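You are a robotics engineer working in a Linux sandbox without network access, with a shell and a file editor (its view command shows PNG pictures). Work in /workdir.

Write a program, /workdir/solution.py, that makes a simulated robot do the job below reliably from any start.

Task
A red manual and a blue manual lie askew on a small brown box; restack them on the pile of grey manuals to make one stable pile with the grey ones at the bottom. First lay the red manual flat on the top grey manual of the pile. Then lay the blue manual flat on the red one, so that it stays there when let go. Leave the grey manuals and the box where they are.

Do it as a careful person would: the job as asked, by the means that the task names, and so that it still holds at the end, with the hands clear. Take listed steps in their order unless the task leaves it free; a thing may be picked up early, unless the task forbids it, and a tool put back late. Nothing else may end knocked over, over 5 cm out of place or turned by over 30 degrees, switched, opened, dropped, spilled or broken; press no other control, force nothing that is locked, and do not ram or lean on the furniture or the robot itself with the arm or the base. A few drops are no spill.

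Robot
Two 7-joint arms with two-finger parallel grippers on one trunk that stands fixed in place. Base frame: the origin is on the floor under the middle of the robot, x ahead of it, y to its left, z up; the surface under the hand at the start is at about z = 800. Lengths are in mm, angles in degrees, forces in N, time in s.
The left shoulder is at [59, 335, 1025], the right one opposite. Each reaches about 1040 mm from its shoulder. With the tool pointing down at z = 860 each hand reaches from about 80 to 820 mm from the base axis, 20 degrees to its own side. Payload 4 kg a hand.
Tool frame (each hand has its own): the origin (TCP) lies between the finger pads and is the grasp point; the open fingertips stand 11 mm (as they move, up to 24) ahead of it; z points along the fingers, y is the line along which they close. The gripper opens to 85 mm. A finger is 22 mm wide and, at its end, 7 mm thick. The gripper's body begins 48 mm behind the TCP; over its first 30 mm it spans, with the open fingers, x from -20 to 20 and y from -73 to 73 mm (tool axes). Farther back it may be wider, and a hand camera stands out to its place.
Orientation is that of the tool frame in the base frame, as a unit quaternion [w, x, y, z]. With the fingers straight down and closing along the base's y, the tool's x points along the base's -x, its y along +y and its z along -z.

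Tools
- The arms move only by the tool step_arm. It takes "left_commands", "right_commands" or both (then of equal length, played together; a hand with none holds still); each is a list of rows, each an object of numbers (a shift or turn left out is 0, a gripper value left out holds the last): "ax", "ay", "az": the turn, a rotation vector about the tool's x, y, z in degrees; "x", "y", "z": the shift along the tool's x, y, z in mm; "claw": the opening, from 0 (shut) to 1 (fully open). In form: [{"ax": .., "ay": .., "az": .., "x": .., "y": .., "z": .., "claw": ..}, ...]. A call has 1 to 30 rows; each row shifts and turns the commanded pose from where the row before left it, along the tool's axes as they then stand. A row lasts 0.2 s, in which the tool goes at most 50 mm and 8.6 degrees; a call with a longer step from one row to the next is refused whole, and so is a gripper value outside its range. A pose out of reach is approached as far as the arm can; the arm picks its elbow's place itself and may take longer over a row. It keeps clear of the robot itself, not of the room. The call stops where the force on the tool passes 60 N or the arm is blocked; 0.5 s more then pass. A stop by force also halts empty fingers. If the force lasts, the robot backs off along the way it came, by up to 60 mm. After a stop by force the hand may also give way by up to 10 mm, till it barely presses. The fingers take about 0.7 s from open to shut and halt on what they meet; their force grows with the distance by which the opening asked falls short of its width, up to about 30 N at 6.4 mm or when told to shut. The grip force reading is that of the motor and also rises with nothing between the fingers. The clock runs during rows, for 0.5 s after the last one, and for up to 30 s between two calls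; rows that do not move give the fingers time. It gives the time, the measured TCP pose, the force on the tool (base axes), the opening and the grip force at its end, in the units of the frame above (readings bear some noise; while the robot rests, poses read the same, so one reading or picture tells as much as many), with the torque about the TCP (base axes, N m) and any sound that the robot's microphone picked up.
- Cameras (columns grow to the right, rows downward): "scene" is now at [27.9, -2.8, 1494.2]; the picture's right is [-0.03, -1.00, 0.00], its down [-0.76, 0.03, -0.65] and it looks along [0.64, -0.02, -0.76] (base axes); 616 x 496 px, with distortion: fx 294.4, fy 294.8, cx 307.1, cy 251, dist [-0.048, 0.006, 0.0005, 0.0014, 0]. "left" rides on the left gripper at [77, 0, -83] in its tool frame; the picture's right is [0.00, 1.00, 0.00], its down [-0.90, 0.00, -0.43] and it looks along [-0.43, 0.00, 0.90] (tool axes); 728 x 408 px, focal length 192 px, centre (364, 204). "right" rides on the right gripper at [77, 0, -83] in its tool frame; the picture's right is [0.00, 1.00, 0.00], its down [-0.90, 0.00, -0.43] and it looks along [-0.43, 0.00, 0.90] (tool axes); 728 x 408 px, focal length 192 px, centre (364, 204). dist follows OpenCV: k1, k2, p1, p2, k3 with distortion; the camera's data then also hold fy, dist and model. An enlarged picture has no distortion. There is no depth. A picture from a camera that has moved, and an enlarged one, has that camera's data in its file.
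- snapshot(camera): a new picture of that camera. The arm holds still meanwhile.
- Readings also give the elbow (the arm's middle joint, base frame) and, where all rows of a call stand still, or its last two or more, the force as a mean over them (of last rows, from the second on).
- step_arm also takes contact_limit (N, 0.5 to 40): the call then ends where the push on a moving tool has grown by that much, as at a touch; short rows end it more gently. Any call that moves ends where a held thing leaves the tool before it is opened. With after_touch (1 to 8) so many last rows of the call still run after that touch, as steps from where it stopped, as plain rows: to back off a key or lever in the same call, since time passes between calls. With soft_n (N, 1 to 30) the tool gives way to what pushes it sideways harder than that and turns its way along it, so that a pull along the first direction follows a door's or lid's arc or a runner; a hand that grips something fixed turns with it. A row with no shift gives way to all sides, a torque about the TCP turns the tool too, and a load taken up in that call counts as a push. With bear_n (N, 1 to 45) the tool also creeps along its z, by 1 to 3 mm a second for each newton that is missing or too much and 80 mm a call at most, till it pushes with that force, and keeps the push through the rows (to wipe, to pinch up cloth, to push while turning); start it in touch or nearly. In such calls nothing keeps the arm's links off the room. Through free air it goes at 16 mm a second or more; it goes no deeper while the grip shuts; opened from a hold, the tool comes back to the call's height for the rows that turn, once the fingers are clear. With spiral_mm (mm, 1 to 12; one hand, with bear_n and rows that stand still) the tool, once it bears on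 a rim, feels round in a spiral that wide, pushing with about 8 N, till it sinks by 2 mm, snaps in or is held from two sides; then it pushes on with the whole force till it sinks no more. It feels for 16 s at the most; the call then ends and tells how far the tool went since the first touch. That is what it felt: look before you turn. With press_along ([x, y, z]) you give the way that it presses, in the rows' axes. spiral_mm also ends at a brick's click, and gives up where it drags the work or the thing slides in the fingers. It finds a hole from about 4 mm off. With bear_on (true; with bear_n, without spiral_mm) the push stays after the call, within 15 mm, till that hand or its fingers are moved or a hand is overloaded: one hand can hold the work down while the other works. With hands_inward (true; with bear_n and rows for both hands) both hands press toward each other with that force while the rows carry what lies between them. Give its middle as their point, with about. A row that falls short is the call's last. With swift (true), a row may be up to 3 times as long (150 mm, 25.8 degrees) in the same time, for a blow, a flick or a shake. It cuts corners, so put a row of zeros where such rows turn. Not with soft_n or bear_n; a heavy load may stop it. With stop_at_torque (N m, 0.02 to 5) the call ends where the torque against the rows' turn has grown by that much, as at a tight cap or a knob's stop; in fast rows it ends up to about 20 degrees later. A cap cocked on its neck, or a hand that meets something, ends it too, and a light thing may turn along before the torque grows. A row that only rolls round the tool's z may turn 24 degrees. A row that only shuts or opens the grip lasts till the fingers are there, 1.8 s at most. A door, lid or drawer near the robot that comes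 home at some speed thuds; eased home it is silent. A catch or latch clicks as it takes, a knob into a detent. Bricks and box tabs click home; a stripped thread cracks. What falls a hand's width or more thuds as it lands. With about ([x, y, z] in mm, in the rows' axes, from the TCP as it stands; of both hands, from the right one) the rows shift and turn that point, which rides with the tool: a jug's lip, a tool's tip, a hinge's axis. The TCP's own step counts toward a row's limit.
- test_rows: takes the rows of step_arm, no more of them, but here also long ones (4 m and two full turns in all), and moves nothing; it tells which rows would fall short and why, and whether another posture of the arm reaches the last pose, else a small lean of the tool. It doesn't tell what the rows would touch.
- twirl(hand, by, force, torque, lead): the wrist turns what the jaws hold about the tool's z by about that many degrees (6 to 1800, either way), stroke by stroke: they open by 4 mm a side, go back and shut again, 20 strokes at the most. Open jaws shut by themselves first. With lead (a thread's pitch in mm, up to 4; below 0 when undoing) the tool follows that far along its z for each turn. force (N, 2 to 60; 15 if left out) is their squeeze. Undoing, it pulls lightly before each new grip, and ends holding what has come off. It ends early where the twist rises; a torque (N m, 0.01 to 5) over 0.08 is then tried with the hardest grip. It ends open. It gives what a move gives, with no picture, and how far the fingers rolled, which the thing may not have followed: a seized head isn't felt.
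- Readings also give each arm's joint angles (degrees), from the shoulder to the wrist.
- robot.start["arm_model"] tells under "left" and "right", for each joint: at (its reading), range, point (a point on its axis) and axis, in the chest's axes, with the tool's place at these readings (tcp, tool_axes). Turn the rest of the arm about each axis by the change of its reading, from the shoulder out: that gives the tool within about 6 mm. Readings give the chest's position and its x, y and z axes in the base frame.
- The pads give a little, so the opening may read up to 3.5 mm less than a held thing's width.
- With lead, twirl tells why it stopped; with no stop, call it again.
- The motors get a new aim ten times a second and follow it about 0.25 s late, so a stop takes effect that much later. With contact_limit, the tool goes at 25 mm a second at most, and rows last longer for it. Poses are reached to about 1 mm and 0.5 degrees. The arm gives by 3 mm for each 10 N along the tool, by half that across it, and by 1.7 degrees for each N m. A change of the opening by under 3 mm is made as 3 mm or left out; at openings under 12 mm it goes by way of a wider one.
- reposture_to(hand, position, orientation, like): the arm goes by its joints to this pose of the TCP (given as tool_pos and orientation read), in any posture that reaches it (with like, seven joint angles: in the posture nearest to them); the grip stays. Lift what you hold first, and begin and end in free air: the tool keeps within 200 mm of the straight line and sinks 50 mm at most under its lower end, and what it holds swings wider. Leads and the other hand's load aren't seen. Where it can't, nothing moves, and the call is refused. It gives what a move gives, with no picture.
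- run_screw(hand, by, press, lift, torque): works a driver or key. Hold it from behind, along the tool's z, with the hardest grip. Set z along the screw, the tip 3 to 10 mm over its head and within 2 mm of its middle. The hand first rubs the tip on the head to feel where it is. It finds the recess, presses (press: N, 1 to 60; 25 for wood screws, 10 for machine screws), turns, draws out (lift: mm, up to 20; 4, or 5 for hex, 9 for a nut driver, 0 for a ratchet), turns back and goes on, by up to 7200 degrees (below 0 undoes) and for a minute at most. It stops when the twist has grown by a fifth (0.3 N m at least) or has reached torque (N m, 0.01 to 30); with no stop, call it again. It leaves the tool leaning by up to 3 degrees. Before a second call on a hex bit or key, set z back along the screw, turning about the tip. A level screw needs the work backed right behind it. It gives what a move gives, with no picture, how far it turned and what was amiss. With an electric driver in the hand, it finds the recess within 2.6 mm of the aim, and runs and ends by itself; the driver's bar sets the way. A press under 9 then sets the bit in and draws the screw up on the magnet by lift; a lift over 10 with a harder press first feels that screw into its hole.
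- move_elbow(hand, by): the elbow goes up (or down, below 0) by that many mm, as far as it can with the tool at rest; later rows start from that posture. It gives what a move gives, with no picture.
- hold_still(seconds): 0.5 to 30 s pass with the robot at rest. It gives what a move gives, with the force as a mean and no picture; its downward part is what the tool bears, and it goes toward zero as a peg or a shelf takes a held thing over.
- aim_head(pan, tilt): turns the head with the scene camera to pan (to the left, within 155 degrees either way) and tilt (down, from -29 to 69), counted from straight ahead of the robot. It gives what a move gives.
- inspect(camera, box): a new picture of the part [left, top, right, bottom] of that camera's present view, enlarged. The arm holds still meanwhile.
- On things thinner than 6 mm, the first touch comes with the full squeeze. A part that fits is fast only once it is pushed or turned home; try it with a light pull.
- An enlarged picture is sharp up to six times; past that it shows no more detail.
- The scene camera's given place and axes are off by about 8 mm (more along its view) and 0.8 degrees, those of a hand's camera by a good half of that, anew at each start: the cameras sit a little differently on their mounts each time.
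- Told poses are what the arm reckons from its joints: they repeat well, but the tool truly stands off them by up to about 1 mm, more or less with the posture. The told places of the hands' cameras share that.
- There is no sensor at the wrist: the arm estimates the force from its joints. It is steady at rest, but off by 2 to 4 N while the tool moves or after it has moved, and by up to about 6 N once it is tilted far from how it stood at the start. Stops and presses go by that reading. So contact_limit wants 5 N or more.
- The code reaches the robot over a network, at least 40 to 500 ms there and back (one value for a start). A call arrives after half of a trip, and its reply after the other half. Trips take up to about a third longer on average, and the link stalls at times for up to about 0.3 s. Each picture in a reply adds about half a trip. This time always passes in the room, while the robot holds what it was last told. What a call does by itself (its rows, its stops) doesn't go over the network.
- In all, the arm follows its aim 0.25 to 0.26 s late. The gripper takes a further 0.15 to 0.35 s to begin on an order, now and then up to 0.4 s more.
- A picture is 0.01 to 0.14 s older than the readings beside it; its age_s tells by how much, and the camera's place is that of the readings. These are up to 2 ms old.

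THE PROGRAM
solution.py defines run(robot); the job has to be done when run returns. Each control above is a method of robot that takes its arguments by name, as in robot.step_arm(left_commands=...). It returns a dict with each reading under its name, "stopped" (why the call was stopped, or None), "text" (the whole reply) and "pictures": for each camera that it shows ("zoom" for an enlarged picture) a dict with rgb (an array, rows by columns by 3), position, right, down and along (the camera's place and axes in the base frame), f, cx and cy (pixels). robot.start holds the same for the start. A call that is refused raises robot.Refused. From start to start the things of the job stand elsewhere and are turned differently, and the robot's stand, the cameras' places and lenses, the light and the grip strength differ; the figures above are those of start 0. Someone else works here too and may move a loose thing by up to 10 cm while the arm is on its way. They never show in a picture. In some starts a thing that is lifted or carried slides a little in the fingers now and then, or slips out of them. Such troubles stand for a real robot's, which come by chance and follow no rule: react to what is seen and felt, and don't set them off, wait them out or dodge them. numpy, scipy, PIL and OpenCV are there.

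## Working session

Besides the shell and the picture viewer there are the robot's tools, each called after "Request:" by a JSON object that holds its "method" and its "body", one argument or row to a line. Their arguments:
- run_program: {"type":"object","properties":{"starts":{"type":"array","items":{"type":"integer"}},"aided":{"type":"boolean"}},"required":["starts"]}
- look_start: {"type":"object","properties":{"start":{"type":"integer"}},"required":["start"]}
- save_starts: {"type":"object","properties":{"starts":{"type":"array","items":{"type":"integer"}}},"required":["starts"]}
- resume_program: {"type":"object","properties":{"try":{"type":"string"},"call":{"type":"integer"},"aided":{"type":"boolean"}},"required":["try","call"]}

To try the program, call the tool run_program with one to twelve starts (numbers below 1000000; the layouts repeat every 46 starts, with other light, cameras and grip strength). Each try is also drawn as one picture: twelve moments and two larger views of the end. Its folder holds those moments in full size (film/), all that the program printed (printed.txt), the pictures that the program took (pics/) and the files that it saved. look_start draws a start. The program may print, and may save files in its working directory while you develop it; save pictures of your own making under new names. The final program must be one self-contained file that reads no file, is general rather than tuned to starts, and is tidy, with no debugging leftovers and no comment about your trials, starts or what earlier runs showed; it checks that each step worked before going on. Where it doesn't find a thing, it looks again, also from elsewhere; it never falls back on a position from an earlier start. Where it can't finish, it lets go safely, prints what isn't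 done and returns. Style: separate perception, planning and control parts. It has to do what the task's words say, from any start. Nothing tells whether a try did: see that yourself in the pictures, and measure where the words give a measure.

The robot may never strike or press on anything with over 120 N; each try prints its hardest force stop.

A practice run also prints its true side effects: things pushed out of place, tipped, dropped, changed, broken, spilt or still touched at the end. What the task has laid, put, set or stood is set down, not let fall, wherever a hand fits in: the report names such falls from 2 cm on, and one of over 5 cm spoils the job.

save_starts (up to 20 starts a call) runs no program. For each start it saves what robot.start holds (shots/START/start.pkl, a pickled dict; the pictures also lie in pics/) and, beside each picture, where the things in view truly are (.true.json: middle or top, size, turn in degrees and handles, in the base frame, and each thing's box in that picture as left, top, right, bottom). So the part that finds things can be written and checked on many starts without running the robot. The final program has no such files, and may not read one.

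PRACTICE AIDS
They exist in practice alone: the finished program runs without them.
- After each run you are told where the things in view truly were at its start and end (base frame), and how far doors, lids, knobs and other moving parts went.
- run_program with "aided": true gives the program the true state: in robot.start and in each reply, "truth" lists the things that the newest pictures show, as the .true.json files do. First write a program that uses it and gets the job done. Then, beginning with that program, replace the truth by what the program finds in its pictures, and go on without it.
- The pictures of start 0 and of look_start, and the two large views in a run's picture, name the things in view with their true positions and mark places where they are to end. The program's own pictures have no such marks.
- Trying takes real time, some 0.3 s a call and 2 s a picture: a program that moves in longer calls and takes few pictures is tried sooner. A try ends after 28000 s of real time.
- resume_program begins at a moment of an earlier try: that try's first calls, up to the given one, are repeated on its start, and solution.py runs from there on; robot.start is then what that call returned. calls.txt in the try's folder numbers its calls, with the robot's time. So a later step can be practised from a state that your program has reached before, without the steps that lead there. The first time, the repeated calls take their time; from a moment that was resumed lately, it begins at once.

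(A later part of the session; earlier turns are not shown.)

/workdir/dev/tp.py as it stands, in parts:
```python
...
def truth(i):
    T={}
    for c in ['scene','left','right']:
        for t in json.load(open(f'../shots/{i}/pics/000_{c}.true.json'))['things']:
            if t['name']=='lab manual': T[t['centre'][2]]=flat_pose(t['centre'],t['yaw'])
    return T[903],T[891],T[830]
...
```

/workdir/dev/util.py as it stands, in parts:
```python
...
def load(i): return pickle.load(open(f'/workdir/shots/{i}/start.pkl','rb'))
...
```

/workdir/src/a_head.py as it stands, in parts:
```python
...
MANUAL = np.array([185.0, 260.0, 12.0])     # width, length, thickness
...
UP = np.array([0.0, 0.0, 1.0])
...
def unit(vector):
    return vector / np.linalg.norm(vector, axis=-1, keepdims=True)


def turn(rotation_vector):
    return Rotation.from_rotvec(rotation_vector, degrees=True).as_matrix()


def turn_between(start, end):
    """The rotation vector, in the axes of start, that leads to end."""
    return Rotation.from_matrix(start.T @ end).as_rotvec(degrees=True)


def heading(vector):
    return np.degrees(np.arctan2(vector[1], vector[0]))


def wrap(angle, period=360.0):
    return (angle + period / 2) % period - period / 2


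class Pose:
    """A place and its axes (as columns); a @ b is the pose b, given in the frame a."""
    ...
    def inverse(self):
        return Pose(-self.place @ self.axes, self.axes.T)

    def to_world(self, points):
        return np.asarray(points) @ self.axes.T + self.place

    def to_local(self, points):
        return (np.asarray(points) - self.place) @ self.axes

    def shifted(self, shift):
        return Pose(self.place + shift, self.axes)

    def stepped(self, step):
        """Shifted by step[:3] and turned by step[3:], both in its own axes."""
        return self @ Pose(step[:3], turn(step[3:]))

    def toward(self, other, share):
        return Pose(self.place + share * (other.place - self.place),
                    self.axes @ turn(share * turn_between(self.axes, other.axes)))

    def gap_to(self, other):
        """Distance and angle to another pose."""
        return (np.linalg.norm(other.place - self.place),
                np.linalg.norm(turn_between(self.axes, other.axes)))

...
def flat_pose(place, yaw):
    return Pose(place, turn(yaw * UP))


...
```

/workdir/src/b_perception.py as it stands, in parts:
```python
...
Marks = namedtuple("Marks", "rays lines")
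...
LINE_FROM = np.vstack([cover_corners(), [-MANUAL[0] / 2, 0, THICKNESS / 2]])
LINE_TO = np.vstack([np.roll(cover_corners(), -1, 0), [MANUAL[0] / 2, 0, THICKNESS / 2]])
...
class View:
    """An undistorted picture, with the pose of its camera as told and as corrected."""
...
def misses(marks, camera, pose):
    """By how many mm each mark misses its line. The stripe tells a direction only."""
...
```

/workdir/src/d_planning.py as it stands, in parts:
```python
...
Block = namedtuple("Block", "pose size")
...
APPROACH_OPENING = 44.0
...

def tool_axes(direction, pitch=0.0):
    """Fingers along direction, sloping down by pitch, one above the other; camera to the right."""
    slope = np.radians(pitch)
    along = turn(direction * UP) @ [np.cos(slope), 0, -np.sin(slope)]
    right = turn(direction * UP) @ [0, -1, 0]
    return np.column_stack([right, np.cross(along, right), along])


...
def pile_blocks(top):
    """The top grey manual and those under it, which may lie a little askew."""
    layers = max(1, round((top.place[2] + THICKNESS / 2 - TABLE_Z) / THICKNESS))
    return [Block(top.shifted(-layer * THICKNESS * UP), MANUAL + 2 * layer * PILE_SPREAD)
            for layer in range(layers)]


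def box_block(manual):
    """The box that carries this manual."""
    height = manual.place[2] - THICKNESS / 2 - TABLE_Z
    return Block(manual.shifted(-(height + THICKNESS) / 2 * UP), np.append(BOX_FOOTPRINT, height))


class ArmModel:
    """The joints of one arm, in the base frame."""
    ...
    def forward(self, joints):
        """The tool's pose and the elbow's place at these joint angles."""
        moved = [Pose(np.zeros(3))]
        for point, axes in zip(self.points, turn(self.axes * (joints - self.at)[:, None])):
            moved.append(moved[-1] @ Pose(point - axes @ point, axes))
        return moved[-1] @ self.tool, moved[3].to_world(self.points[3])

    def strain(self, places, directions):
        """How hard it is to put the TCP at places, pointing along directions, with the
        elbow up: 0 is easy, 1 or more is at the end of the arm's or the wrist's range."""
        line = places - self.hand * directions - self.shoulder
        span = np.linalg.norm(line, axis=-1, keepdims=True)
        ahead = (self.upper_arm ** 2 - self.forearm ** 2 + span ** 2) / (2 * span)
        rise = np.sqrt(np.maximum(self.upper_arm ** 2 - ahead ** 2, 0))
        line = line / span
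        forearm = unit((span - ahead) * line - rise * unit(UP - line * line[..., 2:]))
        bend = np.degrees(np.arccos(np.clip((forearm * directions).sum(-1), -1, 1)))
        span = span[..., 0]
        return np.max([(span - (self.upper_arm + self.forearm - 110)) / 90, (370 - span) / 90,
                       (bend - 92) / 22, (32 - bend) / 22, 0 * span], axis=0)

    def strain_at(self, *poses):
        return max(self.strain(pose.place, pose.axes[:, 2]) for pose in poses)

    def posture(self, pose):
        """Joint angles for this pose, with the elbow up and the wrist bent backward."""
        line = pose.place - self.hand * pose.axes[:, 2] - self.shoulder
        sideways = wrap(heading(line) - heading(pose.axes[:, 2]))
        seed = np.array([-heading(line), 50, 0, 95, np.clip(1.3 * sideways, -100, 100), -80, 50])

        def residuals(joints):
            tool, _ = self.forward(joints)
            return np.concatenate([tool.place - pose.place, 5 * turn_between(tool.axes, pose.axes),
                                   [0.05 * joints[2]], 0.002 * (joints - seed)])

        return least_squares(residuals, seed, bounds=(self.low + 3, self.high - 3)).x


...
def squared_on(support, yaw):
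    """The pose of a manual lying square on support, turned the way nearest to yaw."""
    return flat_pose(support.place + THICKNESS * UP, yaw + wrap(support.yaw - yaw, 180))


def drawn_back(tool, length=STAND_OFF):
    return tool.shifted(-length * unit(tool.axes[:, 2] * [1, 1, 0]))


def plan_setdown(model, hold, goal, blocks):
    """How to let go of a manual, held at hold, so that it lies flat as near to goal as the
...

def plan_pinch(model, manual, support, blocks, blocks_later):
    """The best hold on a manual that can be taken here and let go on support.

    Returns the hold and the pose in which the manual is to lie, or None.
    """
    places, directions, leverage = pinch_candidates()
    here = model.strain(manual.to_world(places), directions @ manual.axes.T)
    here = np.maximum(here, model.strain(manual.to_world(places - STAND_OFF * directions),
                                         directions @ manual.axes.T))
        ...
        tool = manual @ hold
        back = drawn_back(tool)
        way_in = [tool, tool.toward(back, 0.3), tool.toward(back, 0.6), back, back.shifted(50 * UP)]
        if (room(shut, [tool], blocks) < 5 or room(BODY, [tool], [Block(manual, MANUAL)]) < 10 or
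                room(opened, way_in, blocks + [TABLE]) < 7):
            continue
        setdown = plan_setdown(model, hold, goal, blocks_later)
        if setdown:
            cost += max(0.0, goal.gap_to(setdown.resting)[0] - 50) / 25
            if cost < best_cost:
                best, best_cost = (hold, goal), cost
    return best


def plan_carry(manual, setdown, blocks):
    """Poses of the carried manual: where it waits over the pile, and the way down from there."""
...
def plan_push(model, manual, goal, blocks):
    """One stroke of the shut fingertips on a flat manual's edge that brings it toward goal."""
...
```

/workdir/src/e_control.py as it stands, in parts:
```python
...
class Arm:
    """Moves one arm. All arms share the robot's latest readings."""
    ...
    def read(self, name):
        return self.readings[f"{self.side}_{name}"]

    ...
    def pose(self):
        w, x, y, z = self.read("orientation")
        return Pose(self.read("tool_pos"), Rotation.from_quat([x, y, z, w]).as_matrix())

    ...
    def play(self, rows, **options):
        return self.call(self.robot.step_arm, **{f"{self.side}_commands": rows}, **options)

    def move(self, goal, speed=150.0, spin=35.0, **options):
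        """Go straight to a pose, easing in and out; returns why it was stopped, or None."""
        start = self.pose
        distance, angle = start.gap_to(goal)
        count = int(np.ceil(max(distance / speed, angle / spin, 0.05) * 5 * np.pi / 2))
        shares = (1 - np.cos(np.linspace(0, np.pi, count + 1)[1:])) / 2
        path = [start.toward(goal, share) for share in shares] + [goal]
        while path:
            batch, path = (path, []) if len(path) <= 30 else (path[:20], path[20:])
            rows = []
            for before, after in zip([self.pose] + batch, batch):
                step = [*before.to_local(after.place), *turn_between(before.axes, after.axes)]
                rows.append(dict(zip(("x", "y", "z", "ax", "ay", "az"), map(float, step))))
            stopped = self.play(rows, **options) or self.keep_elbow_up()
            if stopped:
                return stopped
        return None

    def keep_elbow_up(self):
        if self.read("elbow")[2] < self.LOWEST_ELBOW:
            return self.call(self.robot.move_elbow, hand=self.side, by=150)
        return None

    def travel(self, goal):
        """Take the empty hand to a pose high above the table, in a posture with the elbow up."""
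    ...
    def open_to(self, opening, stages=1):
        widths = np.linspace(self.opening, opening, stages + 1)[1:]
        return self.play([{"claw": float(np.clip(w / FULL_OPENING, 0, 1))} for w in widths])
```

View /workdir/tmp/m.png

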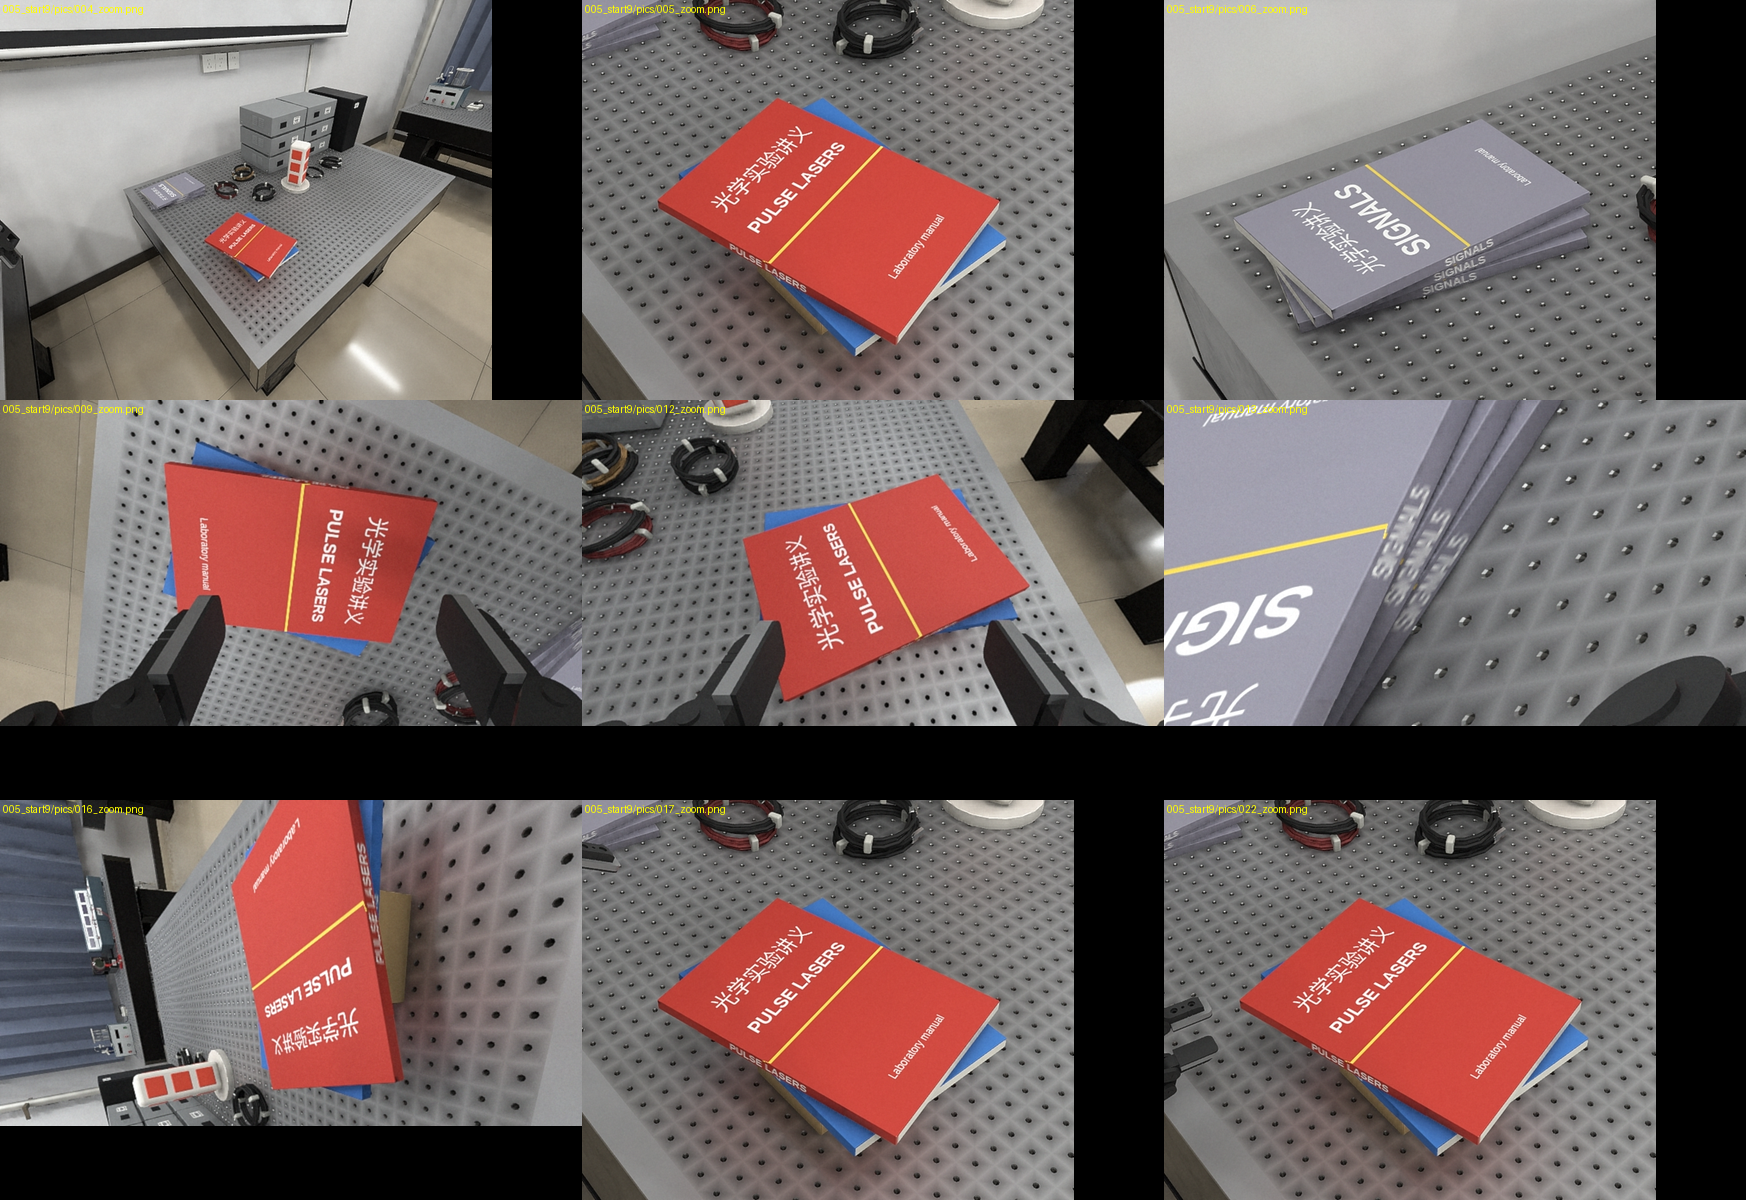

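```bash
cd /workdir/dev; cat > cov.py <<'EOF'
from tp import *
CAM=Pose([77,0,-83],np.column_stack([[0,1,0],unit(np.array([-.902,0,-.431])),unit(np.array([-.431,0,.902]))]))
def viewing(target,h,p,roll,d):
    axes=tool_axes(h,p)@turn(roll*UP)
    sight=axes@CAM.axes@turn([12,0,0])[:,2]
    return Pose(target-d*sight-axes@CAM.place,axes)
s=pickle.load(open('../shots/9/start.pkl','rb')); M=ArmModel(s,'left'); red,blue,grey=truth(9)
def marks(cam,pose):
    pts=np.vstack([np.linspace(a,b,30) for a,b in zip(LINE_FROM[:4],LINE_TO[:4])])
    return Marks(unit(cam.to_local(pose.to_world(pts))),np.repeat(range(4),30))
def cov(views,zs):
    tools=[viewing(red.place,*v) for v in views]; cams=[t@CAM for t in tools]; mk=[marks(c,red) for c in cams]
    n=len(views)
    sig=np.r_[[4.5]*3,[.45]*3,100,100,zs,30,np.tile([.6]*3+[.08]*3,n)]
    def res(x):
        y=x*sig; pose=red.stepped([*y[6:9],0,0,y[9]])
        return np.concatenate([misses(m,c.stepped(y[:6]).stepped(y[10+6*i:16+6*i]),pose)/1.0 for i,(m,c) in enumerate(zip(mk,cams))]+[x])
    J=np.array([res(1e-4*e)/1e-4 for e in np.eye(len(sig))]).T
    C=np.sqrt(np.diag(np.linalg.inv(J.T@J)))*sig
    print(views,zs,'mount',C[:6].round(2),'red',C[6:10].round(2))
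    return tools
np.set_printoptions(precision=2)
for views in ([(-55,35,-90,290),(-55,30,0,290)],[(-55,35,-90,290),(-75,45,0,290),(-35,45,180,290)],[(-55,35,-90,290),(-35,45,0,290),(-75,45,180,290)],[(-55,35,-90,290),(-55,50,0,290),(-55,50,180,290)],[(-80,30,-90,290),(-55,55,0,290),(20,35,180,290)],[(-75,35,-90,290),(-55,55,180,290),(30,35,-90,290)],[(-75,35,-90,290),(30,35,-90,290)],[(-55,35,-90,290),(-55,55,180,290),(-55,90,90,290)]):
  for z in (30,.5):
    T=cov(views,z)
  for t in T: q=M.posture(t); print('      ',t.place.round(),M.strain_at(t).round(1),q.round(),np.round(M.forward(q)[0].gap_to(t),1))
EOF
python3 cov.py
```

```text
[(-55, 35, -90, 290), (-55, 30, 0, 290)] 30 mount [1.   2.24 3.97 0.14 0.11 0.18] red [3.4  1.92 2.5  0.21]
[(-55, 35, -90, 290), (-55, 30, 0, 290)] 0.5 mount [0.95 1.15 1.29 0.14 0.11 0.18] red [1.42 0.98 0.49 0.21]
       [ 533.  188. 1010.] 0.0 [-11.  18.   0. 121. 100. -50. -52.] [0. 0.]
       [ 538.  196. 1002.] 0.2 [-15.  22.   0. 123.  93. -55.  49.] [0. 0.]
[(-55, 35, -90, 290), (-75, 45, 0, 290), (-35, 45, 180, 290)] 30 mount [0.59 1.1  4.01 0.1  0.1  0.13] red [2.67 1.3  2.94 0.14]
[(-55, 35, -90, 290), (-75, 45, 0, 290), (-35, 45, 180, 290)] 0.5 mount [0.59 0.63 0.9  0.1  0.1  0.13] red [0.72 0.53 0.49 0.14]
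       [ 533.  188. 1010.] 0.0 [-11.  18.   0. 121. 100. -50. -52.] [0. 0.]
       [ 601.  188. 1044.] 0.0 [ -8.  29.   0.  85. 131. -68.  14.] [0. 0.]
       [ 509.  123. 1044.] 0.7 [ -45.   13.  -71.  121. -172.  -11.   97.] [0.1 0. ]
[(-55, 35, -90, 290), (-35, 45, 0, 290), (-75, 45, 180, 290)] 30 mount [0.64 1.44 1.8  0.11 0.1  0.15] red [1.61 0.85 1.41 0.16]
[(-55, 35, -90, 290), (-35, 45, 0, 290), (-75, 45, 180, 290)] 0.5 mount [0.64 0.92 0.8  0.11 0.1  0.15] red [0.86 0.57 0.47 0.16]
       [ 533.  188. 1010.] 0.0 [-11.  18.   0. 121. 100. -50. -52.] [0. 0.]
       [ 519.  138. 1044.] 0.6 [ 13.   4.   0. 121. 127. -19. -23.] [0. 0.]
       [ 584.  184. 1044.] 0.0 [-39.  36. -51.  88. 161. -53. 172.] [0. 0.]
[(-55, 35, -90, 290), (-55, 50, 0, 290), (-55, 50, 180, 290)] 30 mount [0.64 1.27 2.78 0.11 0.1  0.17] red [1.9  0.99 2.19 0.17]
[(-55, 35, -90, 290), (-55, 50, 0, 290), (-55, 50, 180, 290)] 0.5 mount [0.64 0.76 0.82 0.11 0.1  0.17] red [0.71 0.53 0.49 0.17]
       [ 533.  188. 1010.] 0.0 [-11.  18.   0. 121. 100. -50. -52.] [0. 0.]
       [ 563.  160. 1055.] 0.0 [  1.  15.   0. 101. 135. -47.  -9.] [0. 0.]
       [ 548.  150. 1055.] 0.0 [  2.  13.  -0. 104. -45.  46. -10.] [0. 0.]
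[(-80, 30, -90, 290), (-55, 55, 0, 290), (20, 35, 180, 290)] 30 mount [0.82 0.65 1.65 0.11 0.09 0.13] red [1.28 0.42 1.25 0.15]
[(-80, 30, -90, 290), (-55, 55, 0, 290), (20, 35, 180, 290)] 0.5 mount [0.66 0.64 0.83 0.11 0.09 0.13] red [0.73 0.42 0.46 0.14]
       [598. 224. 995.] 0.0 [-18.  40.   0.  89. 118. -77. -52.] [0. 0.]
       [ 571.  149. 1066.] 0.0 [  5.  16.   0.  94. 145. -51. -22.] [0. 0.]
       [ 479.  -14. 1017.] 0.0 [  67.   31.    0.   96. -118.  -68.  -31.] [0. 0.]
[(-75, 35, -90, 290), (-55, 55, 180, 290), (30, 35, -90, 290)] 30 mount [0.78 0.84 0.93 0.13 0.11 0.2 ] red [0.58 0.53 0.94 0.2 ]
[(-75, 35, -90, 290), (-55, 55, 180, 290), (30, 35, -90, 290)] 0.5 mount [0.78 0.82 0.62 0.13 0.11 0.2 ] red [0.57 0.51 0.44 0.2 ]
       [ 585.  212. 1010.] 0.0 [-16.  33.   0.  95. 119. -70. -58.] [0. 0.]
       [ 556.  138. 1066.] 0.0 [  6.  14.  -0.  97. -34.  49. -23.] [0. 0.]
       [ 483.  -34. 1010.] 0.0 [  67.   39.   -0.   83. -124.  -78.   60.] [0. 0.]
[(-75, 35, -90, 290), (30, 35, -90, 290)] 30 mount [1.57 2.28 3.89 0.16 0.23 0.38] red [0.63 0.59 4.53 0.44]
[(-75, 35, -90, 290), (30, 35, -90, 290)] 0.5 mount [1.57 0.96 0.77 0.16 0.23 0.38] red [0.63 0.59 0.5  0.44]
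       [ 585.  212. 1010.] 0.0 [-16.  33.   0.  95. 119. -70. -58.] [0. 0.]
       [ 483.  -34. 1010.] 0.0 [  67.   39.   -0.   83. -124.  -78.   60.] [0. 0.]
[(-55, 35, -90, 290), (-55, 55, 180, 290), (-55, 90, 90, 290)] 30 mount [0.75 0.81 1.92 0.14 0.12 0.21] red [0.87 0.77 1.7  0.22]
[(-55, 35, -90, 290), (-55, 55, 180, 290), (-55, 90, 90, 290)] 0.5 mount [0.75 0.8  0.72 0.14 0.12 0.21] red [0.53 0.52 0.48 0.22]
       [ 533.  188. 1010.] 0.0 [-11.  18.   0. 121. 100. -50. -52.] [0. 0.]
       [ 556.  138. 1066.] 0.0 [  6.  14.  -0.  97. -34.  49. -23.] [0. 0.]
       [ 634.   43. 1102.] 1.3 [  27.   54.    9.   10.  172. -114.   29.] [8.5 1.8]
```

```bash
cd /workdir; python3 - <<'EOF'
import re
p='src/d_planning.py'; s=open(p).read()
s=s.replace('''def tool_axes(direction, pitch=0.0):
    """Fingers along direction, sloping down by pitch, one above the other; camera to the right."""
    slope = np.radians(pitch)
    along = turn(direction * UP) @ [np.cos(slope), 0, -np.sin(slope)]
    right = turn(direction * UP) @ [0, -1, 0]
    return np.column_stack([right, np.cross(along, right), along])
''','''def tool_axes(direction, pitch=0.0):
    """Fingers along direction, sloping down by pitch, one above the other; camera to the left."""
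    slope = np.radians(pitch)
    along = turn(direction * UP) @ [np.cos(slope), 0, -np.sin(slope)]
    left = turn(direction * UP) @ [0, 1, 0]
    return np.column_stack([left, np.cross(along, left), along])
''')
s=s.replace('''(370 - span) / 90,
                       (bend - 92) / 22, (32 - bend) / 22, 0 * span]''','''(370 - span) / 80,
                       (bend - 92) / 19, (32 - bend) / 22, 0 * span]''')
s=s.replace("np.clip(1.3 * sideways, -100, 100), -80, 50])","np.clip(1.3 * sideways, -100, 100), -80, -50])")
s=s.replace('''def plan_pinch(model''','''def plan_swing(model, hold, start, end):
    """Poses that take a held manual from start to end, bowed outward where the arm
    would fold up too far, and the strain of that way."""
    shares = np.linspace(0, 1, 13)
    straight = [start.toward(end, share) for share in shares]
    outward = unit(((straight[6] @ hold).place - model.shoulder) * [1, 1, 0])
    ways = []
    for bow in (0, 30, 60, 90, 120, 150):
        path = [pose.shifted(bow * np.sin(np.pi * share) * outward)
                for pose, share in zip(straight, shares)]
        strain = model.strain_at(*[pose @ hold for pose in path])
        ways.append((strain + bow / 400, strain, path))
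    _, strain, path = min(ways, key=lambda way: way[0])
    return path, strain


def plan_pinch(model''')
s=s.replace('''            cost += max(0.0, goal.gap_to(setdown.resting)[0] - 50) / 25
            if cost < best_cost:
''','''            _, strain = plan_swing(model, hold, manual, setdown.resting.shifted(70 * UP))
            cost += max(0.0, goal.gap_to(setdown.resting)[0] - 50) / 25 + strain ** 2
            if strain < 1 and cost < best_cost:
''')
s=s.replace('''        return max(self.strain(pose.place, pose.axes[:, 2]) for pose in poses)''','''        return self.strain(np.array([pose.place for pose in poses]),
                           np.array([pose.axes[:, 2] for pose in poses])).max()''')
s+='''

HAND_CAMERA = Pose([77, 0, -83], turn([0, -25.5, 0]) @ turn(90 * UP))


def plan_viewpoint(model, target, side, pitch, roll, distance=300.0):
    """A pose from which the hand's camera looks down at target, past the fingers. The hand
    points about side degrees left of the arm; roll turns the camera over the top."""
    bearing = heading(target - model.shoulder)
    poses = []
    for swerve in (0, -12, 12, -24, 24):
        axes = tool_axes(bearing + side + swerve, pitch) @ turn(roll * UP)
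        sight = axes @ HAND_CAMERA.axes @ turn([12, 0, 0])[:, 2]
        poses.append(Pose(target - distance * sight - axes @ HAND_CAMERA.place, axes))
    return min(poses, key=model.strain_at)
'''
open(p,'w').write(s)

p='src/e_control.py'; s=open(p).read()
a=s.index('    def move(self'); b=s.index('    def keep_elbow_up')
s=s[:a]+'''    def move(self, *poses, speed=150.0, spin=35.0, **options):
        """Go through the poses, easing in and out. Returns why the last one wasn't reached,
        or None."""
        corners = [self.pose, *poses]
        times = np.cumsum([0] + [max(*np.divide(a.gap_to(b), (speed, spin)), 1e-3)
                                 for a, b in zip(corners, poses)])
        count = int(np.ceil(times[-1] * 5 * np.pi / 2))
        eased = times[-1] * (1 - np.cos(np.linspace(0, np.pi, count + 1)[1:])) / 2
        legs = np.minimum(np.interp(eased, times, np.arange(len(corners))), len(poses) - 1e-9)
        path = [corners[int(leg)].toward(poses[int(leg)], leg % 1) for leg in legs] + [poses[-1]]
        while path:
            batch, path = (path, []) if len(path) <= 30 else (path[:20], path[20:])
            rows = []
            for before, after in zip([self.pose] + batch, batch):
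                step = [*before.to_local(after.place), *turn_between(before.axes, after.axes)]
                rows.append(dict(zip(("x", "y", "z", "ax", "ay", "az"), map(float, step))))
            stopped = self.play(rows, **options) or self.keep_elbow_up() or self.short_of(batch[-1])
            if stopped:
                return stopped
        return None

    def short_of(self, goal):
        distance, angle = self.pose.gap_to(goal)
        return "the hand fell short" if distance > 8 or angle > 4 else None

'''+s[b:]
open(p,'w').write(s)
EOF
cd dev; cat > tp2.py <<'EOF'
from tp import *
print(HAND_CAMERA.axes.T)
for i in map(int,sys.argv[1:]):
    s=pickle.load(open(f'../shots/{i}/start.pkl','rb')); M=ArmModel(s,'left'); red,blue,grey=truth(i)
    b=[Block(blue,MANUAL),box_block(blue)]+pile_blocks(grey)
    r2=squared_on(grey,0); b2=[box_block(blue),Block(r2,MANUAL)]+pile_blocks(grey)
    for v in [(red,0,45,180),(red,-30,35,90),(red,-40,30,0),(grey,-30,35,90)]:
        t=plan_viewpoint(M,v[0].place,*v[1:]); q=M.posture(t); print('  view',t.place.round(),round(heading(t.axes[:,2])),M.strain_at(t).round(1),q.round(),np.round(M.forward(q)[0].gap_to(t),1))
    for name,m,sup,B in (('red',red,grey,b),('blue',blue,r2,b2)):
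        t=time.time(); p=plan_pinch(M,m,sup,B,B); t=time.time()-t
        if not p: print(i,name,'NONE',t); continue
        hold,goal=p; sd=plan_setdown(M,hold,goal,B); tool=m@hold; t2=sd.touching@hold
        high,ways=plan_carry(m.shifted(22*UP),sd,B); path,st=plan_swing(M,hold,m.shifted(22*UP),high); pu=plan_push(M,sd.resting,goal,B)
        Q=np.array([M.posture(p) for p in [drawn_back(tool),tool]+[p@hold for p in path]+[t2,drawn_back(t2,50)]+([pu.start,pu.end] if pu else [])])
        print(i,name,'hold',hold.place[:2],round(heading(hold.axes[:,2])),'pick %d'%(heading(tool.axes[:,2])),'place %d'%(heading(t2.axes[:,2])),'over',goal.to_local(sd.resting.place)[:2],'bow %.0f %.1f'%(path[6].gap_to(path[0].toward(path[-1],.5))[0],st),pu and 'push','t %.1f'%t,Q.min(0).round()[2:],Q.max(0).round()[2:])
EOF
python3 tp2.py 4 5 9 16 0 11
```

```text
[[ 0.   1.   0. ]
 [-0.9  0.  -0.4]
 [-0.4  0.   0.9]]
  view [ 541.  169. 1051.] -51 0.0 [ -1.  11.   0. 112. 123. -42.   1.] [0. 0.]
  view [ 533.  196. 1017.] -57 0.0 [-13.  18.   0. 119. 103. -52. -54.] [0. 0.]
  view [ 551.  213. 1007.] -67 0.0 [ -19.   28.    0.  110.  108.  -65. -137.] [0. 0.]
  view [640. 335. 944.] -39 0.0 [-23.  33.   0. 111.  92. -46. -46.] [0. 0.]
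4 red hold [-87.5 113.8] -24 pick -53 place 25 over [-0. 50.] bow 150 0.4 push t 0.3 [  -0.  109.  -69.  -95. -115.] [  0. 128.  84. -53. -89.]
4 blue hold [   8.3 -111.3] 66 pick 20 place -65 over [  0. -50.] bow 120 0.0 push t 0.2 [  -0.   82.  -94.  -93. -119.] [  0. 120. 101. -53. -63.]
  view [ 464. -163. 1051.] -81 0.0 [ 37.  25.   0.  90. 130. -40. -13.] [0. 0.]
  view [ 471. -135. 1017.] -87 0.0 [ 28.  29.   0.  99. 105. -47. -67.] [0. 0.]
  view [ 495. -130. 1007.] -97 0.0 [  22.   38.    0.   90.  107.  -61. -151.] [0. 0.]
  view [791. -82. 944.] -51 0.3 [ 20.  53.   0.  66. 110. -27. -93.] [0. 0.]
5 red hold [-87.5 113.8] -24 pick -99 place -19 over [-0. 50.] bow 0 0.0 push t 0.3 [  -0.   55. -101.  -86. -129.] [-0. 97. 85. 24. 26.]
5 blue hold [-90.   69.1] -12 pick -101 place -8 over [-35.   0.] bow 0 0.0 push t 0.2 [  -0.   43. -107.  -86. -131.] [ -0.  98.  85. -33.  -1.]
  view [ 540.  168. 1051.] -50 0.0 [ -1.  10.   0. 112. 123. -41.   1.] [0. 0.]
  view [ 532.  195. 1017.] -56 0.0 [-13.  18.   0. 120. 103. -52. -54.] [0. 0.]
  view [ 550.  213. 1007.] -66 0.0 [ -19.   28.    0.  111.  108.  -65. -137.] [0. 0.]
  view [859. 535. 944.] -21 0.2 [-28.  57.   0.  58. 115. -44. -89.] [0. 0.]
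9 red hold [-87.5 113.8] -24 pick -53 place 25 over [-0. 50.] bow 0 0.0 push t 0.3 [  -0.   57.  -22.  -90. -162.] [  0. 121.  93. -32. -76.]
9 blue hold [-76.5  85.7] -24 pick -69 place 24 over [-50.  -0.] bow 0 0.0 push t 0.2 [  -0.   48. -103.  -90. -110.] [ -0. 113.  91. -37.  -8.]
  view [ 541.  167. 1051.] -51 0.0 [ -1.  11.   0. 112. 123. -42.   1.] [0. 0.]
  view [ 533.  195. 1017.] -57 0.0 [-13.  18.   0. 119. 103. -52. -54.] [0. 0.]
  view [ 551.  212. 1007.] -67 0.0 [ -19.   28.    0.  111.  108.  -65. -137.] [0. 0.]
  view [638. 332. 944.] -39 0.0 [-23.  33.   0. 111.  92. -46. -45.] [0. 0.]
16 red hold [-87.5 113.8] -24 pick -53 place 25 over [-0. 50.] bow 150 0.4 push t 0.2 [  -0.  110.  -70.  -95. -114.] [  0. 128.  83. -53. -89.]
16 blue hold [   8.3 -111.3] 66 pick 20 place -65 over [  0. -50.] bow 120 0.0 push t 0.2 [  -0.   83.  -94.  -93. -118.] [  0. 120. 101. -53. -63.]
  view [ 541.  168. 1051.] -51 0.0 [ -1.  11.   0. 112. 123. -42.   1.] [0. 0.]
  view [ 533.  196. 1017.] -57 0.0 [-13.  18.   0. 119. 103. -52. -54.] [0. 0.]
  view [ 551.  213. 1007.] -67 0.0 [ -19.   28.    0.  110.  108.  -65. -137.] [0. 0.]
  view [708. 480. 944.] -25 0.0 [-32.  40.   0.  95.  97. -44. -58.] [0. 0.]
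0 red hold [-87.5 113.8] -24 pick -53 place 25 over [-0. 50.] bow 90 0.2 push t 0.2 [  -0.   71.  -31.  -99. -145.] [  0. 127. 108. -61. -86.]
0 blue hold [-76.5  85.7] -24 pick -69 place 24 over [-50.  -0.] bow 60 0.0 push t 0.2 [  -0.   73. -103.  -93. -110.] [ -0. 122.  91. -56. -34.]
  view [ 502.  201. 1051.] -49 0.0 [ -7.   5.   0. 118. 122. -44.   5.] [0. 0.]
  view [ 525.  246. 1017.] -67 0.0 [-22.  23.   0. 110. 116. -66. -52.] [0. 0.]
  view [ 511.  246. 1007.] -65 0.0 [ -25.   25.    0.  116.  110.  -67. -133.] [0. 0.]
  view [628. 389. 944.] -33 0.0 [-29.  33.   0. 112.  92. -47. -45.] [0. 0.]
11 red hold [-87.3 114.3] -18 pick -48 place 31 over [-0. 50.] bow 150 0.5 push t 0.3 [  -0.  103.  -68.  -98. -120.] [  0. 130.  95. -56. -79.]
11 blue hold [  21.1 -113.3] 72 pick 26 place -59 over [  0. -50.] bow 150 0.0 push t 0.2 [  -0.   84. -100.  -95. -122.] [  0. 120. 102. -56. -63.]
```

```bash
cd /workdir; grep -n "def plan_swing\|def plan_viewpoint\|def short_of" src/*.py
cat > dev/logwrap.py <<'EOF'


# ---- development only: logs every call
import json as _json
class _Logged:
    def __init__(s, robot):
        s._r = robot; s.start = robot.start; s.Refused = robot.Refused; s.log = open('log.jsonl', 'w'); s.txt = open('brief.txt', 'w'); s.truth = robot.start.get('truth'); s.n = 0
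    def __getattr__(s, name):
        f = getattr(s._r, name)
        def call(**kw):
            r = f(**kw); s.n += 1
            if r.get('pictures') and 'truth' in r: s.truth = r['truth']
            rec = {k: v for k, v in r.items() if k not in ('pictures', 'text', 'arm_model')}
            rec.update(call=name, n=s.n, kw={k: (len(v) if k.endswith('commands') else v) for k, v in kw.items()}, pic={c: {k: v for k, v in p.items() if k != 'rgb'} for c, p in (r.get('pictures') or {}).items()}, text=r['text'][:300])
            s.log.write(_json.dumps(rec, default=lambda a: np.asarray(a).tolist()) + '\n'); s.log.flush()
            if 'left_tool_pos' in r:
                h = 'right' if kw.get('hand') == 'right' or 'right_commands' in kw else 'left'
                extra = [l for l in r['text'].split('\n') if not l.startswith(('left', 'right', 'clock', 'chest', 'head'))]
                line = f"#{s.n} {name[:6]} {h[0]} t{r['clock']} p{[round(a) for a in r[h+'_tool_pos']]} F{[round(a) for a in r[h+'_force']]} w{r[h+'_gripper_width']}/{r[h+'_gripper_force']} q{[round(a) for a in r[h+'_joint angles']]} e{round(r[h+'_elbow'][2])}".replace(', ', ',') + f" {r['stopped'] or ''} {extra or ''}"
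                if r['stopped'] or extra: print(' ', line)
            else:
                line = f"#{s.n} {name[:6]} {kw.get('camera')} " + ' '.join(f"{t['centre']}{t['yaw']}/{t['tilt']}".replace('.0', '').replace(' ', '') for t in r.get('truth', []) if t['name'] == 'lab manual' and not (805 < t['centre'][2] < 820 and t['yaw'] in (42, 35)))
            s.txt.write(line + '\n'); s.txt.flush()
            return r
        return call
_run = run
def run(robot):
    np.set_printoptions(suppress=True, precision=1, linewidth=200)
    _run(_Logged(robot))
EOF
cat > dev/aided_job.py <<'EOF'
def zoom(robot,camera,pose,centre,radius,f,c):
    l=pose.to_local(centre); u=np.array(c)+f*l[:2]/l[2]; s=f*radius/np.linalg.norm(l)
    size=(616,496) if camera=='scene' else (728,408)
    box=[max(0,int(u[0]-s)),max(0,int(u[1]-s*.8)),min(size[0],int(u[0]+s)),min(size[1],int(u[1]+s*.8))]
    return robot.inspect(camera=camera,box=box)
def run(robot):
    rd=dict(robot.start); L=Arm(robot,'left',rd); R=Arm(robot,'right',rd)
    sc=robot.start['pictures']['scene']; S=View(sc,np.zeros(6))
    def scene(c,r=260): return zoom(robot,'scene',S.told,c,r,sc['f'],(sc['cx'],sc['cy']))
    def hand(c,r=290): return zoom(robot,'left',L.pose@HAND_CAMERA,c,r,192.5,(364,204))
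    def mans(r): return [t for t in r['truth'] if t['name']=='lab manual']
    def fp(t): return flat_pose(t['centre'],t['yaw'])
    def near(r,p): return min(mans(r),key=lambda t:np.linalg.norm((t['centre']-p.place)*[1,1,12])+3*abs(wrap(t['yaw']-p.yaw,180)))
    def track(p):
        t=near(scene(p.place),p); q=flat_pose(t['centre'],p.yaw+wrap(t['yaw']-p.yaw,180))
        if p.gap_to(q)[0]>8: print('MOVED',p.place,q.place,round(q.yaw))
        return q
    def go(*p,**k):
        why=L.move(*p,**k)
        if why: print('STOP',why,p[-1].place,L.pose.gap_to(p[-1])); scene(L.pose.place+150*L.pose.axes[:,2],450); raise Trouble
    down=np.diag([-1.,1,-1])
    R.move(Pose([300,-480,1200],turn(-35*UP)@down),speed=250,spin=40)
    park=Pose([480,560,1060],tool_axes(-15,25)@turn(90*UP)); L.travel(park)
    r=robot.inspect(camera='scene',box=[0,0,616,496])
    ms=sorted(mans(r),key=lambda t:-t['centre'][2]); W=dict(red=fp(ms[0]),blue=fp(ms[1]),grey=fp(ms[2]))
    W['red']=track(W['red']); W['grey']=track(W['grey'])
    try:
      for n,*v in [('grey',-30,35,90,340),('red',-40,30,0),('red',0,45,180),('red',-30,35,90)]:
        go(plan_viewpoint(L.model,W[n].place,*v),speed=200,spin=40); hand(W[n].place)
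      go(park,speed=200); W['red']=track(W['red']); W['grey']=track(W['grey']); W['blue']=fp(near(scene(W['red'].place),W['blue']))
      for name,on in (('red','grey'),('blue','red')):
        def blocks(): return pile_blocks(W['grey'])+[box]+[Block(W[o],MANUAL) for o in ('red','blue') if o!=name]
        for attempt in range(3):
            box=box_block(W['blue'])
            hold,goal=plan_pinch(L.model,W[name],W[on],blocks(),blocks())
            tool=W[name]@hold; back=drawn_back(tool); h=heading(tool.axes[:,2])
            L.travel(Pose(np.r_[back.place[:2],1030],tool_axes(h,10)))
            L.open_to(APPROACH_OPENING); go(back.shifted(50*UP),back)
            new=track(W[name])
            if new.gap_to(W[name])[0]<3: break
            r=scene(new.place,450); ms=sorted(mans(r),key=lambda t:-t['centre'][2]); W[name]=new
            if name=='red': W['blue']=fp(ms[1])
            go(back.shifted(100*UP))
        go(tool.shifted(UP),speed=60,contact_limit=12); L.open_to(0)
        m=track(W[name]); hold=Pose((m.inverse()@L.pose).place*[1,1,0],hold.axes)
        go(tool.shifted(22*UP),speed=50)
        m=track(L.pose@hold.inverse()); W[on]=track(W[on]); goal=squared_on(W[on],goal.yaw)
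        sd=plan_setdown(L.model,hold,goal,blocks()); high,ways=plan_carry(m,sd,blocks())
        go(*[p@hold for p in plan_swing(L.model,hold,L.pose@hold.inverse(),high)[0]],speed=120,spin=25)
        r=scene(goal.place,280); p=L.pose@hold.inverse(); t=near(r,p); q=flat_pose(t['centre'],p.yaw+wrap(t['yaw']-p.yaw,180)); print('IN HAND',p.to_local(q.place),round(wrap(q.yaw-p.yaw)),t['tilt'],L.opening)
        n=near(r,W[on])
        if np.linalg.norm(n['centre']-W[on].place)>5: print('SUPPORT MOVED',n); return
        if p.gap_to(q)[0]>8:
            hh=q.inverse()@L.pose; hold=Pose(hh.place*[1,1,0],tool_axes(heading(hh.axes[:,2]))); sd=plan_setdown(L.model,hold,goal,blocks()); high,ways=plan_carry(m,sd,blocks())
        go(*[w@hold for w in ways],speed=60,spin=12)
        scene(goal.place,280)
        L.move((sd.touching@hold).shifted(1*UP),speed=20,contact_limit=12); L.open_to(sd.opening,3)
        go(drawn_back(L.pose,50),speed=60); go(L.pose.shifted(50*UP)); L.open_to(0)
        W[name]=track(sd.resting); print('RESTING',sd.resting.to_local(W[name].place),round(wrap(W[name].yaw-sd.resting.yaw)))
        for k in range(2):
            pu=plan_push(L.model,W[name],goal,blocks())
            if not pu: break
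            go(pu.start.shifted(50*UP)); go(pu.start,speed=80); L.move(pu.end,speed=40,contact_limit=15); go(pu.start.toward(pu.end,.3).shifted(15*UP),speed=80); go(L.pose.shifted(35*UP))
            W[name]=track(goal); print('PUSHED',goal.to_local(W[name].place),round(wrap(W[name].yaw-goal.yaw)))
        go(drawn_back(L.pose,60).shifted(100*UP))
    except Trouble: pass
EOF
cat src/a_head.py src/b_perception.py src/d_planning.py src/e_control.py dev/aided_job.py dev/logwrap.py > solution.py; python3 -m pyflakes solution.py 2>&1 | head; python3 -c "import ast;ast.parse(open('solution.py').read())"
```

```text
src/d_planning.py:210:def plan_swing(model, hold, start, end):
src/d_planning.py:326:def plan_viewpoint(model, target, side, pitch, roll, distance=300.0):
src/e_control.py:54:    def short_of(self, goal):
python3.13: No module named pyflakes
```

Request:
{"method": "run_program", "body": {
  "starts": [4,1,2,3,6,7],
  "aided": true
}}

```text
start 4: the program ran to its end; ended at 91 s after 40 calls; force stops 0; side effects: none; picture: runs/006_start4/film.png
truly, at the start (base frame, mm): lab manual middle [629.0, 50.0, 903.0], turned -30.0 degrees; lab manual middle [777.0, 226.0, 830.0], turned 49.0 degrees; lab manual middle [636.0, 43.0, 891.0], turned -45.0 degrees; burn paper box middle [636.0, 43.0, 842.0], turned -45.0 degrees
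truly, at the end (base frame, mm): lab manual middle [747.0, 259.0, 842.0], turned 50.0 degrees; lab manual middle [777.0, 226.0, 830.0], turned 49.0 degrees; lab manual middle [636.0, 43.0, 891.0], turned -45.0 degrees; lab manual middle [777.0, 226.0, 818.0], turned 42.0 degrees; lab manual middle [777.0, 226.0, 806.0], turned 35.0 degrees; burn paper box middle [636.0, 43.0, 842.0], turned -45.0 degrees; tied lead coil middle [812.0, -36.0, 828.0], turned 66.0 degrees; tied lead coil middle [812.0, -36.0, 809.0], turned 29.0 degrees
IN HAND [ 9.1 -1.4 -1.7] 1 2 12.0
RESTING [ 5.2 -0.7  0. ] 1
STOP the hand fell short [629.5 384.6 902.6] (np.float64(115.58585135725771), np.float64(49.221093818089095))

start 1: the program ran to its end; ended at 164 s after 74 calls; force stops 0; side effects: none; picture: runs/006_start1/film.png
truly, at the start (base frame, mm): lab manual middle [559.0, 49.0, 903.0], turned -30.0 degrees; lab manual middle [881.0, 400.0, 830.0], turned 49.0 degrees; lab manual middle [566.0, 42.0, 891.0], turned -45.0 degrees; burn paper box middle [566.0, 42.0, 842.0], turned -45.0 degrees
truly, at the end (base frame, mm): lab manual middle [880.0, 403.0, 842.0], turned 49.0 degrees; lab manual middle [882.0, 400.0, 830.0], turned 49.0 degrees; lab manual middle [876.0, 402.0, 854.0], turned 50.0 degrees; tied lead coil middle [916.0, 139.0, 828.0], turned 66.0 degrees; lab manual middle [881.0, 400.0, 818.0], turned 42.0 degrees; tied lead coil middle [916.0, 139.0, 809.0], turned 29.0 degrees; lab manual middle [881.0, 400.0, 806.0], turned 35.0 degrees; burn paper box middle [566.0, 42.0, 842.0], turned -45.0 degrees; tied lead coil middle [909.0, -52.0, 828.0], turned -8.0 degrees; tied lead coil middle [909.0, -52.0, 809.0], turned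 -45.0 degrees; tied lead coil middle [1072.0, 68.0, 847.0], turned 177.0 degrees; tied lead coil middle [1072.0, 68.0, 828.0], turned 140.0 degrees; tied lead coil middle [1072.0, 68.0, 809.0], turned 103.0 degrees
IN HAND [-1.4 -0.2 -0.7] 0 1 12.0
RESTING [0.8 2.4 0. ] 0
PUSHED [0.2 2.8 0. ] 0
IN HAND [ 5.5  0.  -0.8] 1 1 12.0
RESTING [5.4 1.4 0. ] 2
PUSHED [-2.   2.3  0. ] 1

start 2: the program ran to its end; ended at 151 s after 74 calls; force stops 0; side effects: paper box was pushed out of place; paper box was to be left alone; picture: runs/006_start2/film.png
truly, at the start (base frame, mm): lab manual middle [629.0, 50.0, 903.0], turned -30.0 degrees; lab manual middle [831.0, 280.0, 830.0], turned 49.0 degrees; lab manual middle [636.0, 43.0, 891.0], turned -45.0 degrees; burn paper box middle [636.0, 43.0, 842.0], turned -45.0 degrees
truly, at the end (base frame, mm): lab manual middle [830.0, 281.0, 842.0], turned 49.0 degrees; lab manual middle [832.0, 280.0, 830.0], turned 49.0 degrees; lab manual middle [827.0, 282.0, 854.0], turned -131.0 degrees; lab manual middle [832.0, 280.0, 818.0], turned 42.0 degrees; lab manual middle [831.0, 280.0, 806.0], turned 35.0 degrees; burn paper box middle [731.0, 116.0, 842.0], turned -89.0 degrees
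IN HAND [ 0.  -0.5 -1.9] 0 1 11.9
RESTING [2.9 1.5 0. ] 0
PUSHED [0.1 1.4 0. ] 0
IN HAND [-0.8 -1.3 -1.1] 0 0 11.9
RESTING [0.9 1.7 0. ] 0
PUSHED [ 1.2 -2.9  0. ] 0

start 3: the program ran to its end; ended at 155 s after 80 calls; force stops 0; side effects: none; picture: runs/006_start3/film.png
truly, at the start (base frame, mm): lab manual middle [629.0, 50.0, 903.0], turned -30.0 degrees; lab manual middle [949.0, 398.0, 830.0], turned 49.0 degrees; lab manual middle [636.0, 43.0, 891.0], turned -45.0 degrees; burn paper box middle [636.0, 43.0, 842.0], turned -45.0 degrees
truly, at the end (base frame, mm): lab manual middle [949.0, 402.0, 842.0], turned 49.0 degrees; lab manual middle [950.0, 398.0, 830.0], turned 49.0 degrees; lab manual middle [947.0, 401.0, 854.0], turned 49.0 degrees; tied lead coil middle [985.0, 137.0, 828.0], turned 66.0 degrees; lab manual middle [950.0, 398.0, 818.0], turned 42.0 degrees; lab manual middle [950.0, 398.0, 806.0], turned 35.0 degrees; tied lead coil middle [985.0, 137.0, 809.0], turned 29.0 degrees; burn paper box middle [636.0, 43.0, 842.0], turned -45.0 degrees; tied lead coil middle [978.0, -54.0, 828.0], turned -8.0 degrees; tied lead coil middle [978.0, -54.0, 809.0], turned -45.0 degrees; tied lead coil middle [1141.0, 66.0, 847.0], turned 177.0 degrees; tied lead coil middle [1141.0, 66.0, 828.0], turned 140.0 degrees; tied lead coil middle [1141.0, 66.0, 809.0], turned 103.0 degrees
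IN HAND [ 0.8 -0.1 -0.5] 0 1 12.2
RESTING [3.7 2.2 0. ] 1
PUSHED [1.7 4.1 0. ] 0
PUSHED [1.6 2.7 0. ] 0
IN HAND [ 2.4  0.4 -0.4] 0 0 12.2
RESTING [1.2 1.6 0. ] 1
PUSHED [-0.7  0.8  0. ] 0

start 6: the program ran to its end; ended at 126 s after 59 calls; force stops 0; side effects: far manual0 was pushed out of place; paper box was pushed out of place; lab manual is still touched; paper box is still touched; paper box was to be left alone; picture: runs/006_start6/film.png
truly, at the start (base frame, mm): lab manual middle [594.0, 85.0, 903.0], turned -30.0 degrees; lab manual middle [788.0, 308.0, 830.0], turned 49.0 degrees; lab manual middle [601.0, 78.0, 891.0], turned -45.0 degrees; burn paper box middle [601.0, 78.0, 842.0], turned -45.0 degrees; lab manual middle [788.0, 308.0, 818.0], turned 42.0 degrees; lab manual middle [788.0, 308.0, 806.0], turned 35.0 degrees
truly, at the end (base frame, mm): lab manual middle [879.0, 418.0, 842.0], turned 31.0 degrees; lab manual middle [881.0, 415.0, 830.0], turned 31.0 degrees; lab manual middle [752.0, 347.0, 909.0], turned -129.0 degrees; burn paper box middle [714.0, 392.0, 843.0], turned -73.0 degrees; lab manual middle [876.0, 411.0, 818.0], turned 27.0 degrees; lab manual middle [872.0, 406.0, 806.0], turned 24.0 degrees; tied lead coil middle [824.0, 46.0, 828.0], turned 66.0 degrees; tied lead coil middle [824.0, 46.0, 809.0], turned 29.0 degrees
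IN HAND [-0.3 -0.8 -1.4] 0 1 12.0
RESTING [2.9 1.5 0. ] 0
PUSHED [0.2 2.8 0. ] 0
IN HAND [-3.2 -0.1 -1.2] 2 1 12.0
SUPPORT MOVED {'name': 'lab manual', 'centre': [879.0, 418.0, 842.0], 'size': [185.0, 260.0, 12.0], 'yaw': 31.0, 'tilt': 0, 'foot_top_z': [836.0, 848.0]}

start 7: the program ran to its end; ended at 157 s after 74 calls; force stops 0; side effects: none; picture: runs/006_start7/film.png
truly, at the start (base frame, mm): lab manual middle [700.0, 49.0, 903.0], turned -30.0 degrees; lab manual middle [1027.0, 404.0, 830.0], turned 49.0 degrees; lab manual middle [707.0, 42.0, 891.0], turned -45.0 degrees; burn paper box middle [707.0, 42.0, 842.0], turned -45.0 degrees
truly, at the end (base frame, mm): lab manual middle [1028.0, 407.0, 842.0], turned 49.0 degrees; lab manual middle [1027.0, 404.0, 830.0], turned 49.0 degrees; lab manual middle [1026.0, 404.0, 854.0], turned 50.0 degrees; lab manual middle [1027.0, 404.0, 818.0], turned 42.0 degrees; lab manual middle [1027.0, 404.0, 806.0], turned 35.0 degrees; tied lead coil middle [1062.0, 143.0, 828.0], turned 66.0 degrees; tied lead coil middle [1062.0, 143.0, 809.0], turned 29.0 degrees; burn paper box middle [707.0, 42.0, 842.0], turned -45.0 degrees; tied lead coil middle [1055.0, -48.0, 828.0], turned -8.0 degrees; tied lead coil middle [1055.0, -48.0, 809.0], turned -45.0 degrees; tied lead coil middle [1218.0, 72.0, 847.0], turned 177.0 degrees; tied lead coil middle [1218.0, 72.0, 828.0], turned 140.0 degrees
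IN HAND [-1.8 -0.3 -2.3] 0 1 12.0
RESTING [0.8 2.4 0. ] 1
PUSHED [1.5 1.3 0. ] 0
IN HAND [ 4.5 -1.1 -1.4] 1 0 12.0
RESTING [ 5.2 -1.5  0. ] 2
PUSHED [-2.2 -0.6  0. ] 1
```

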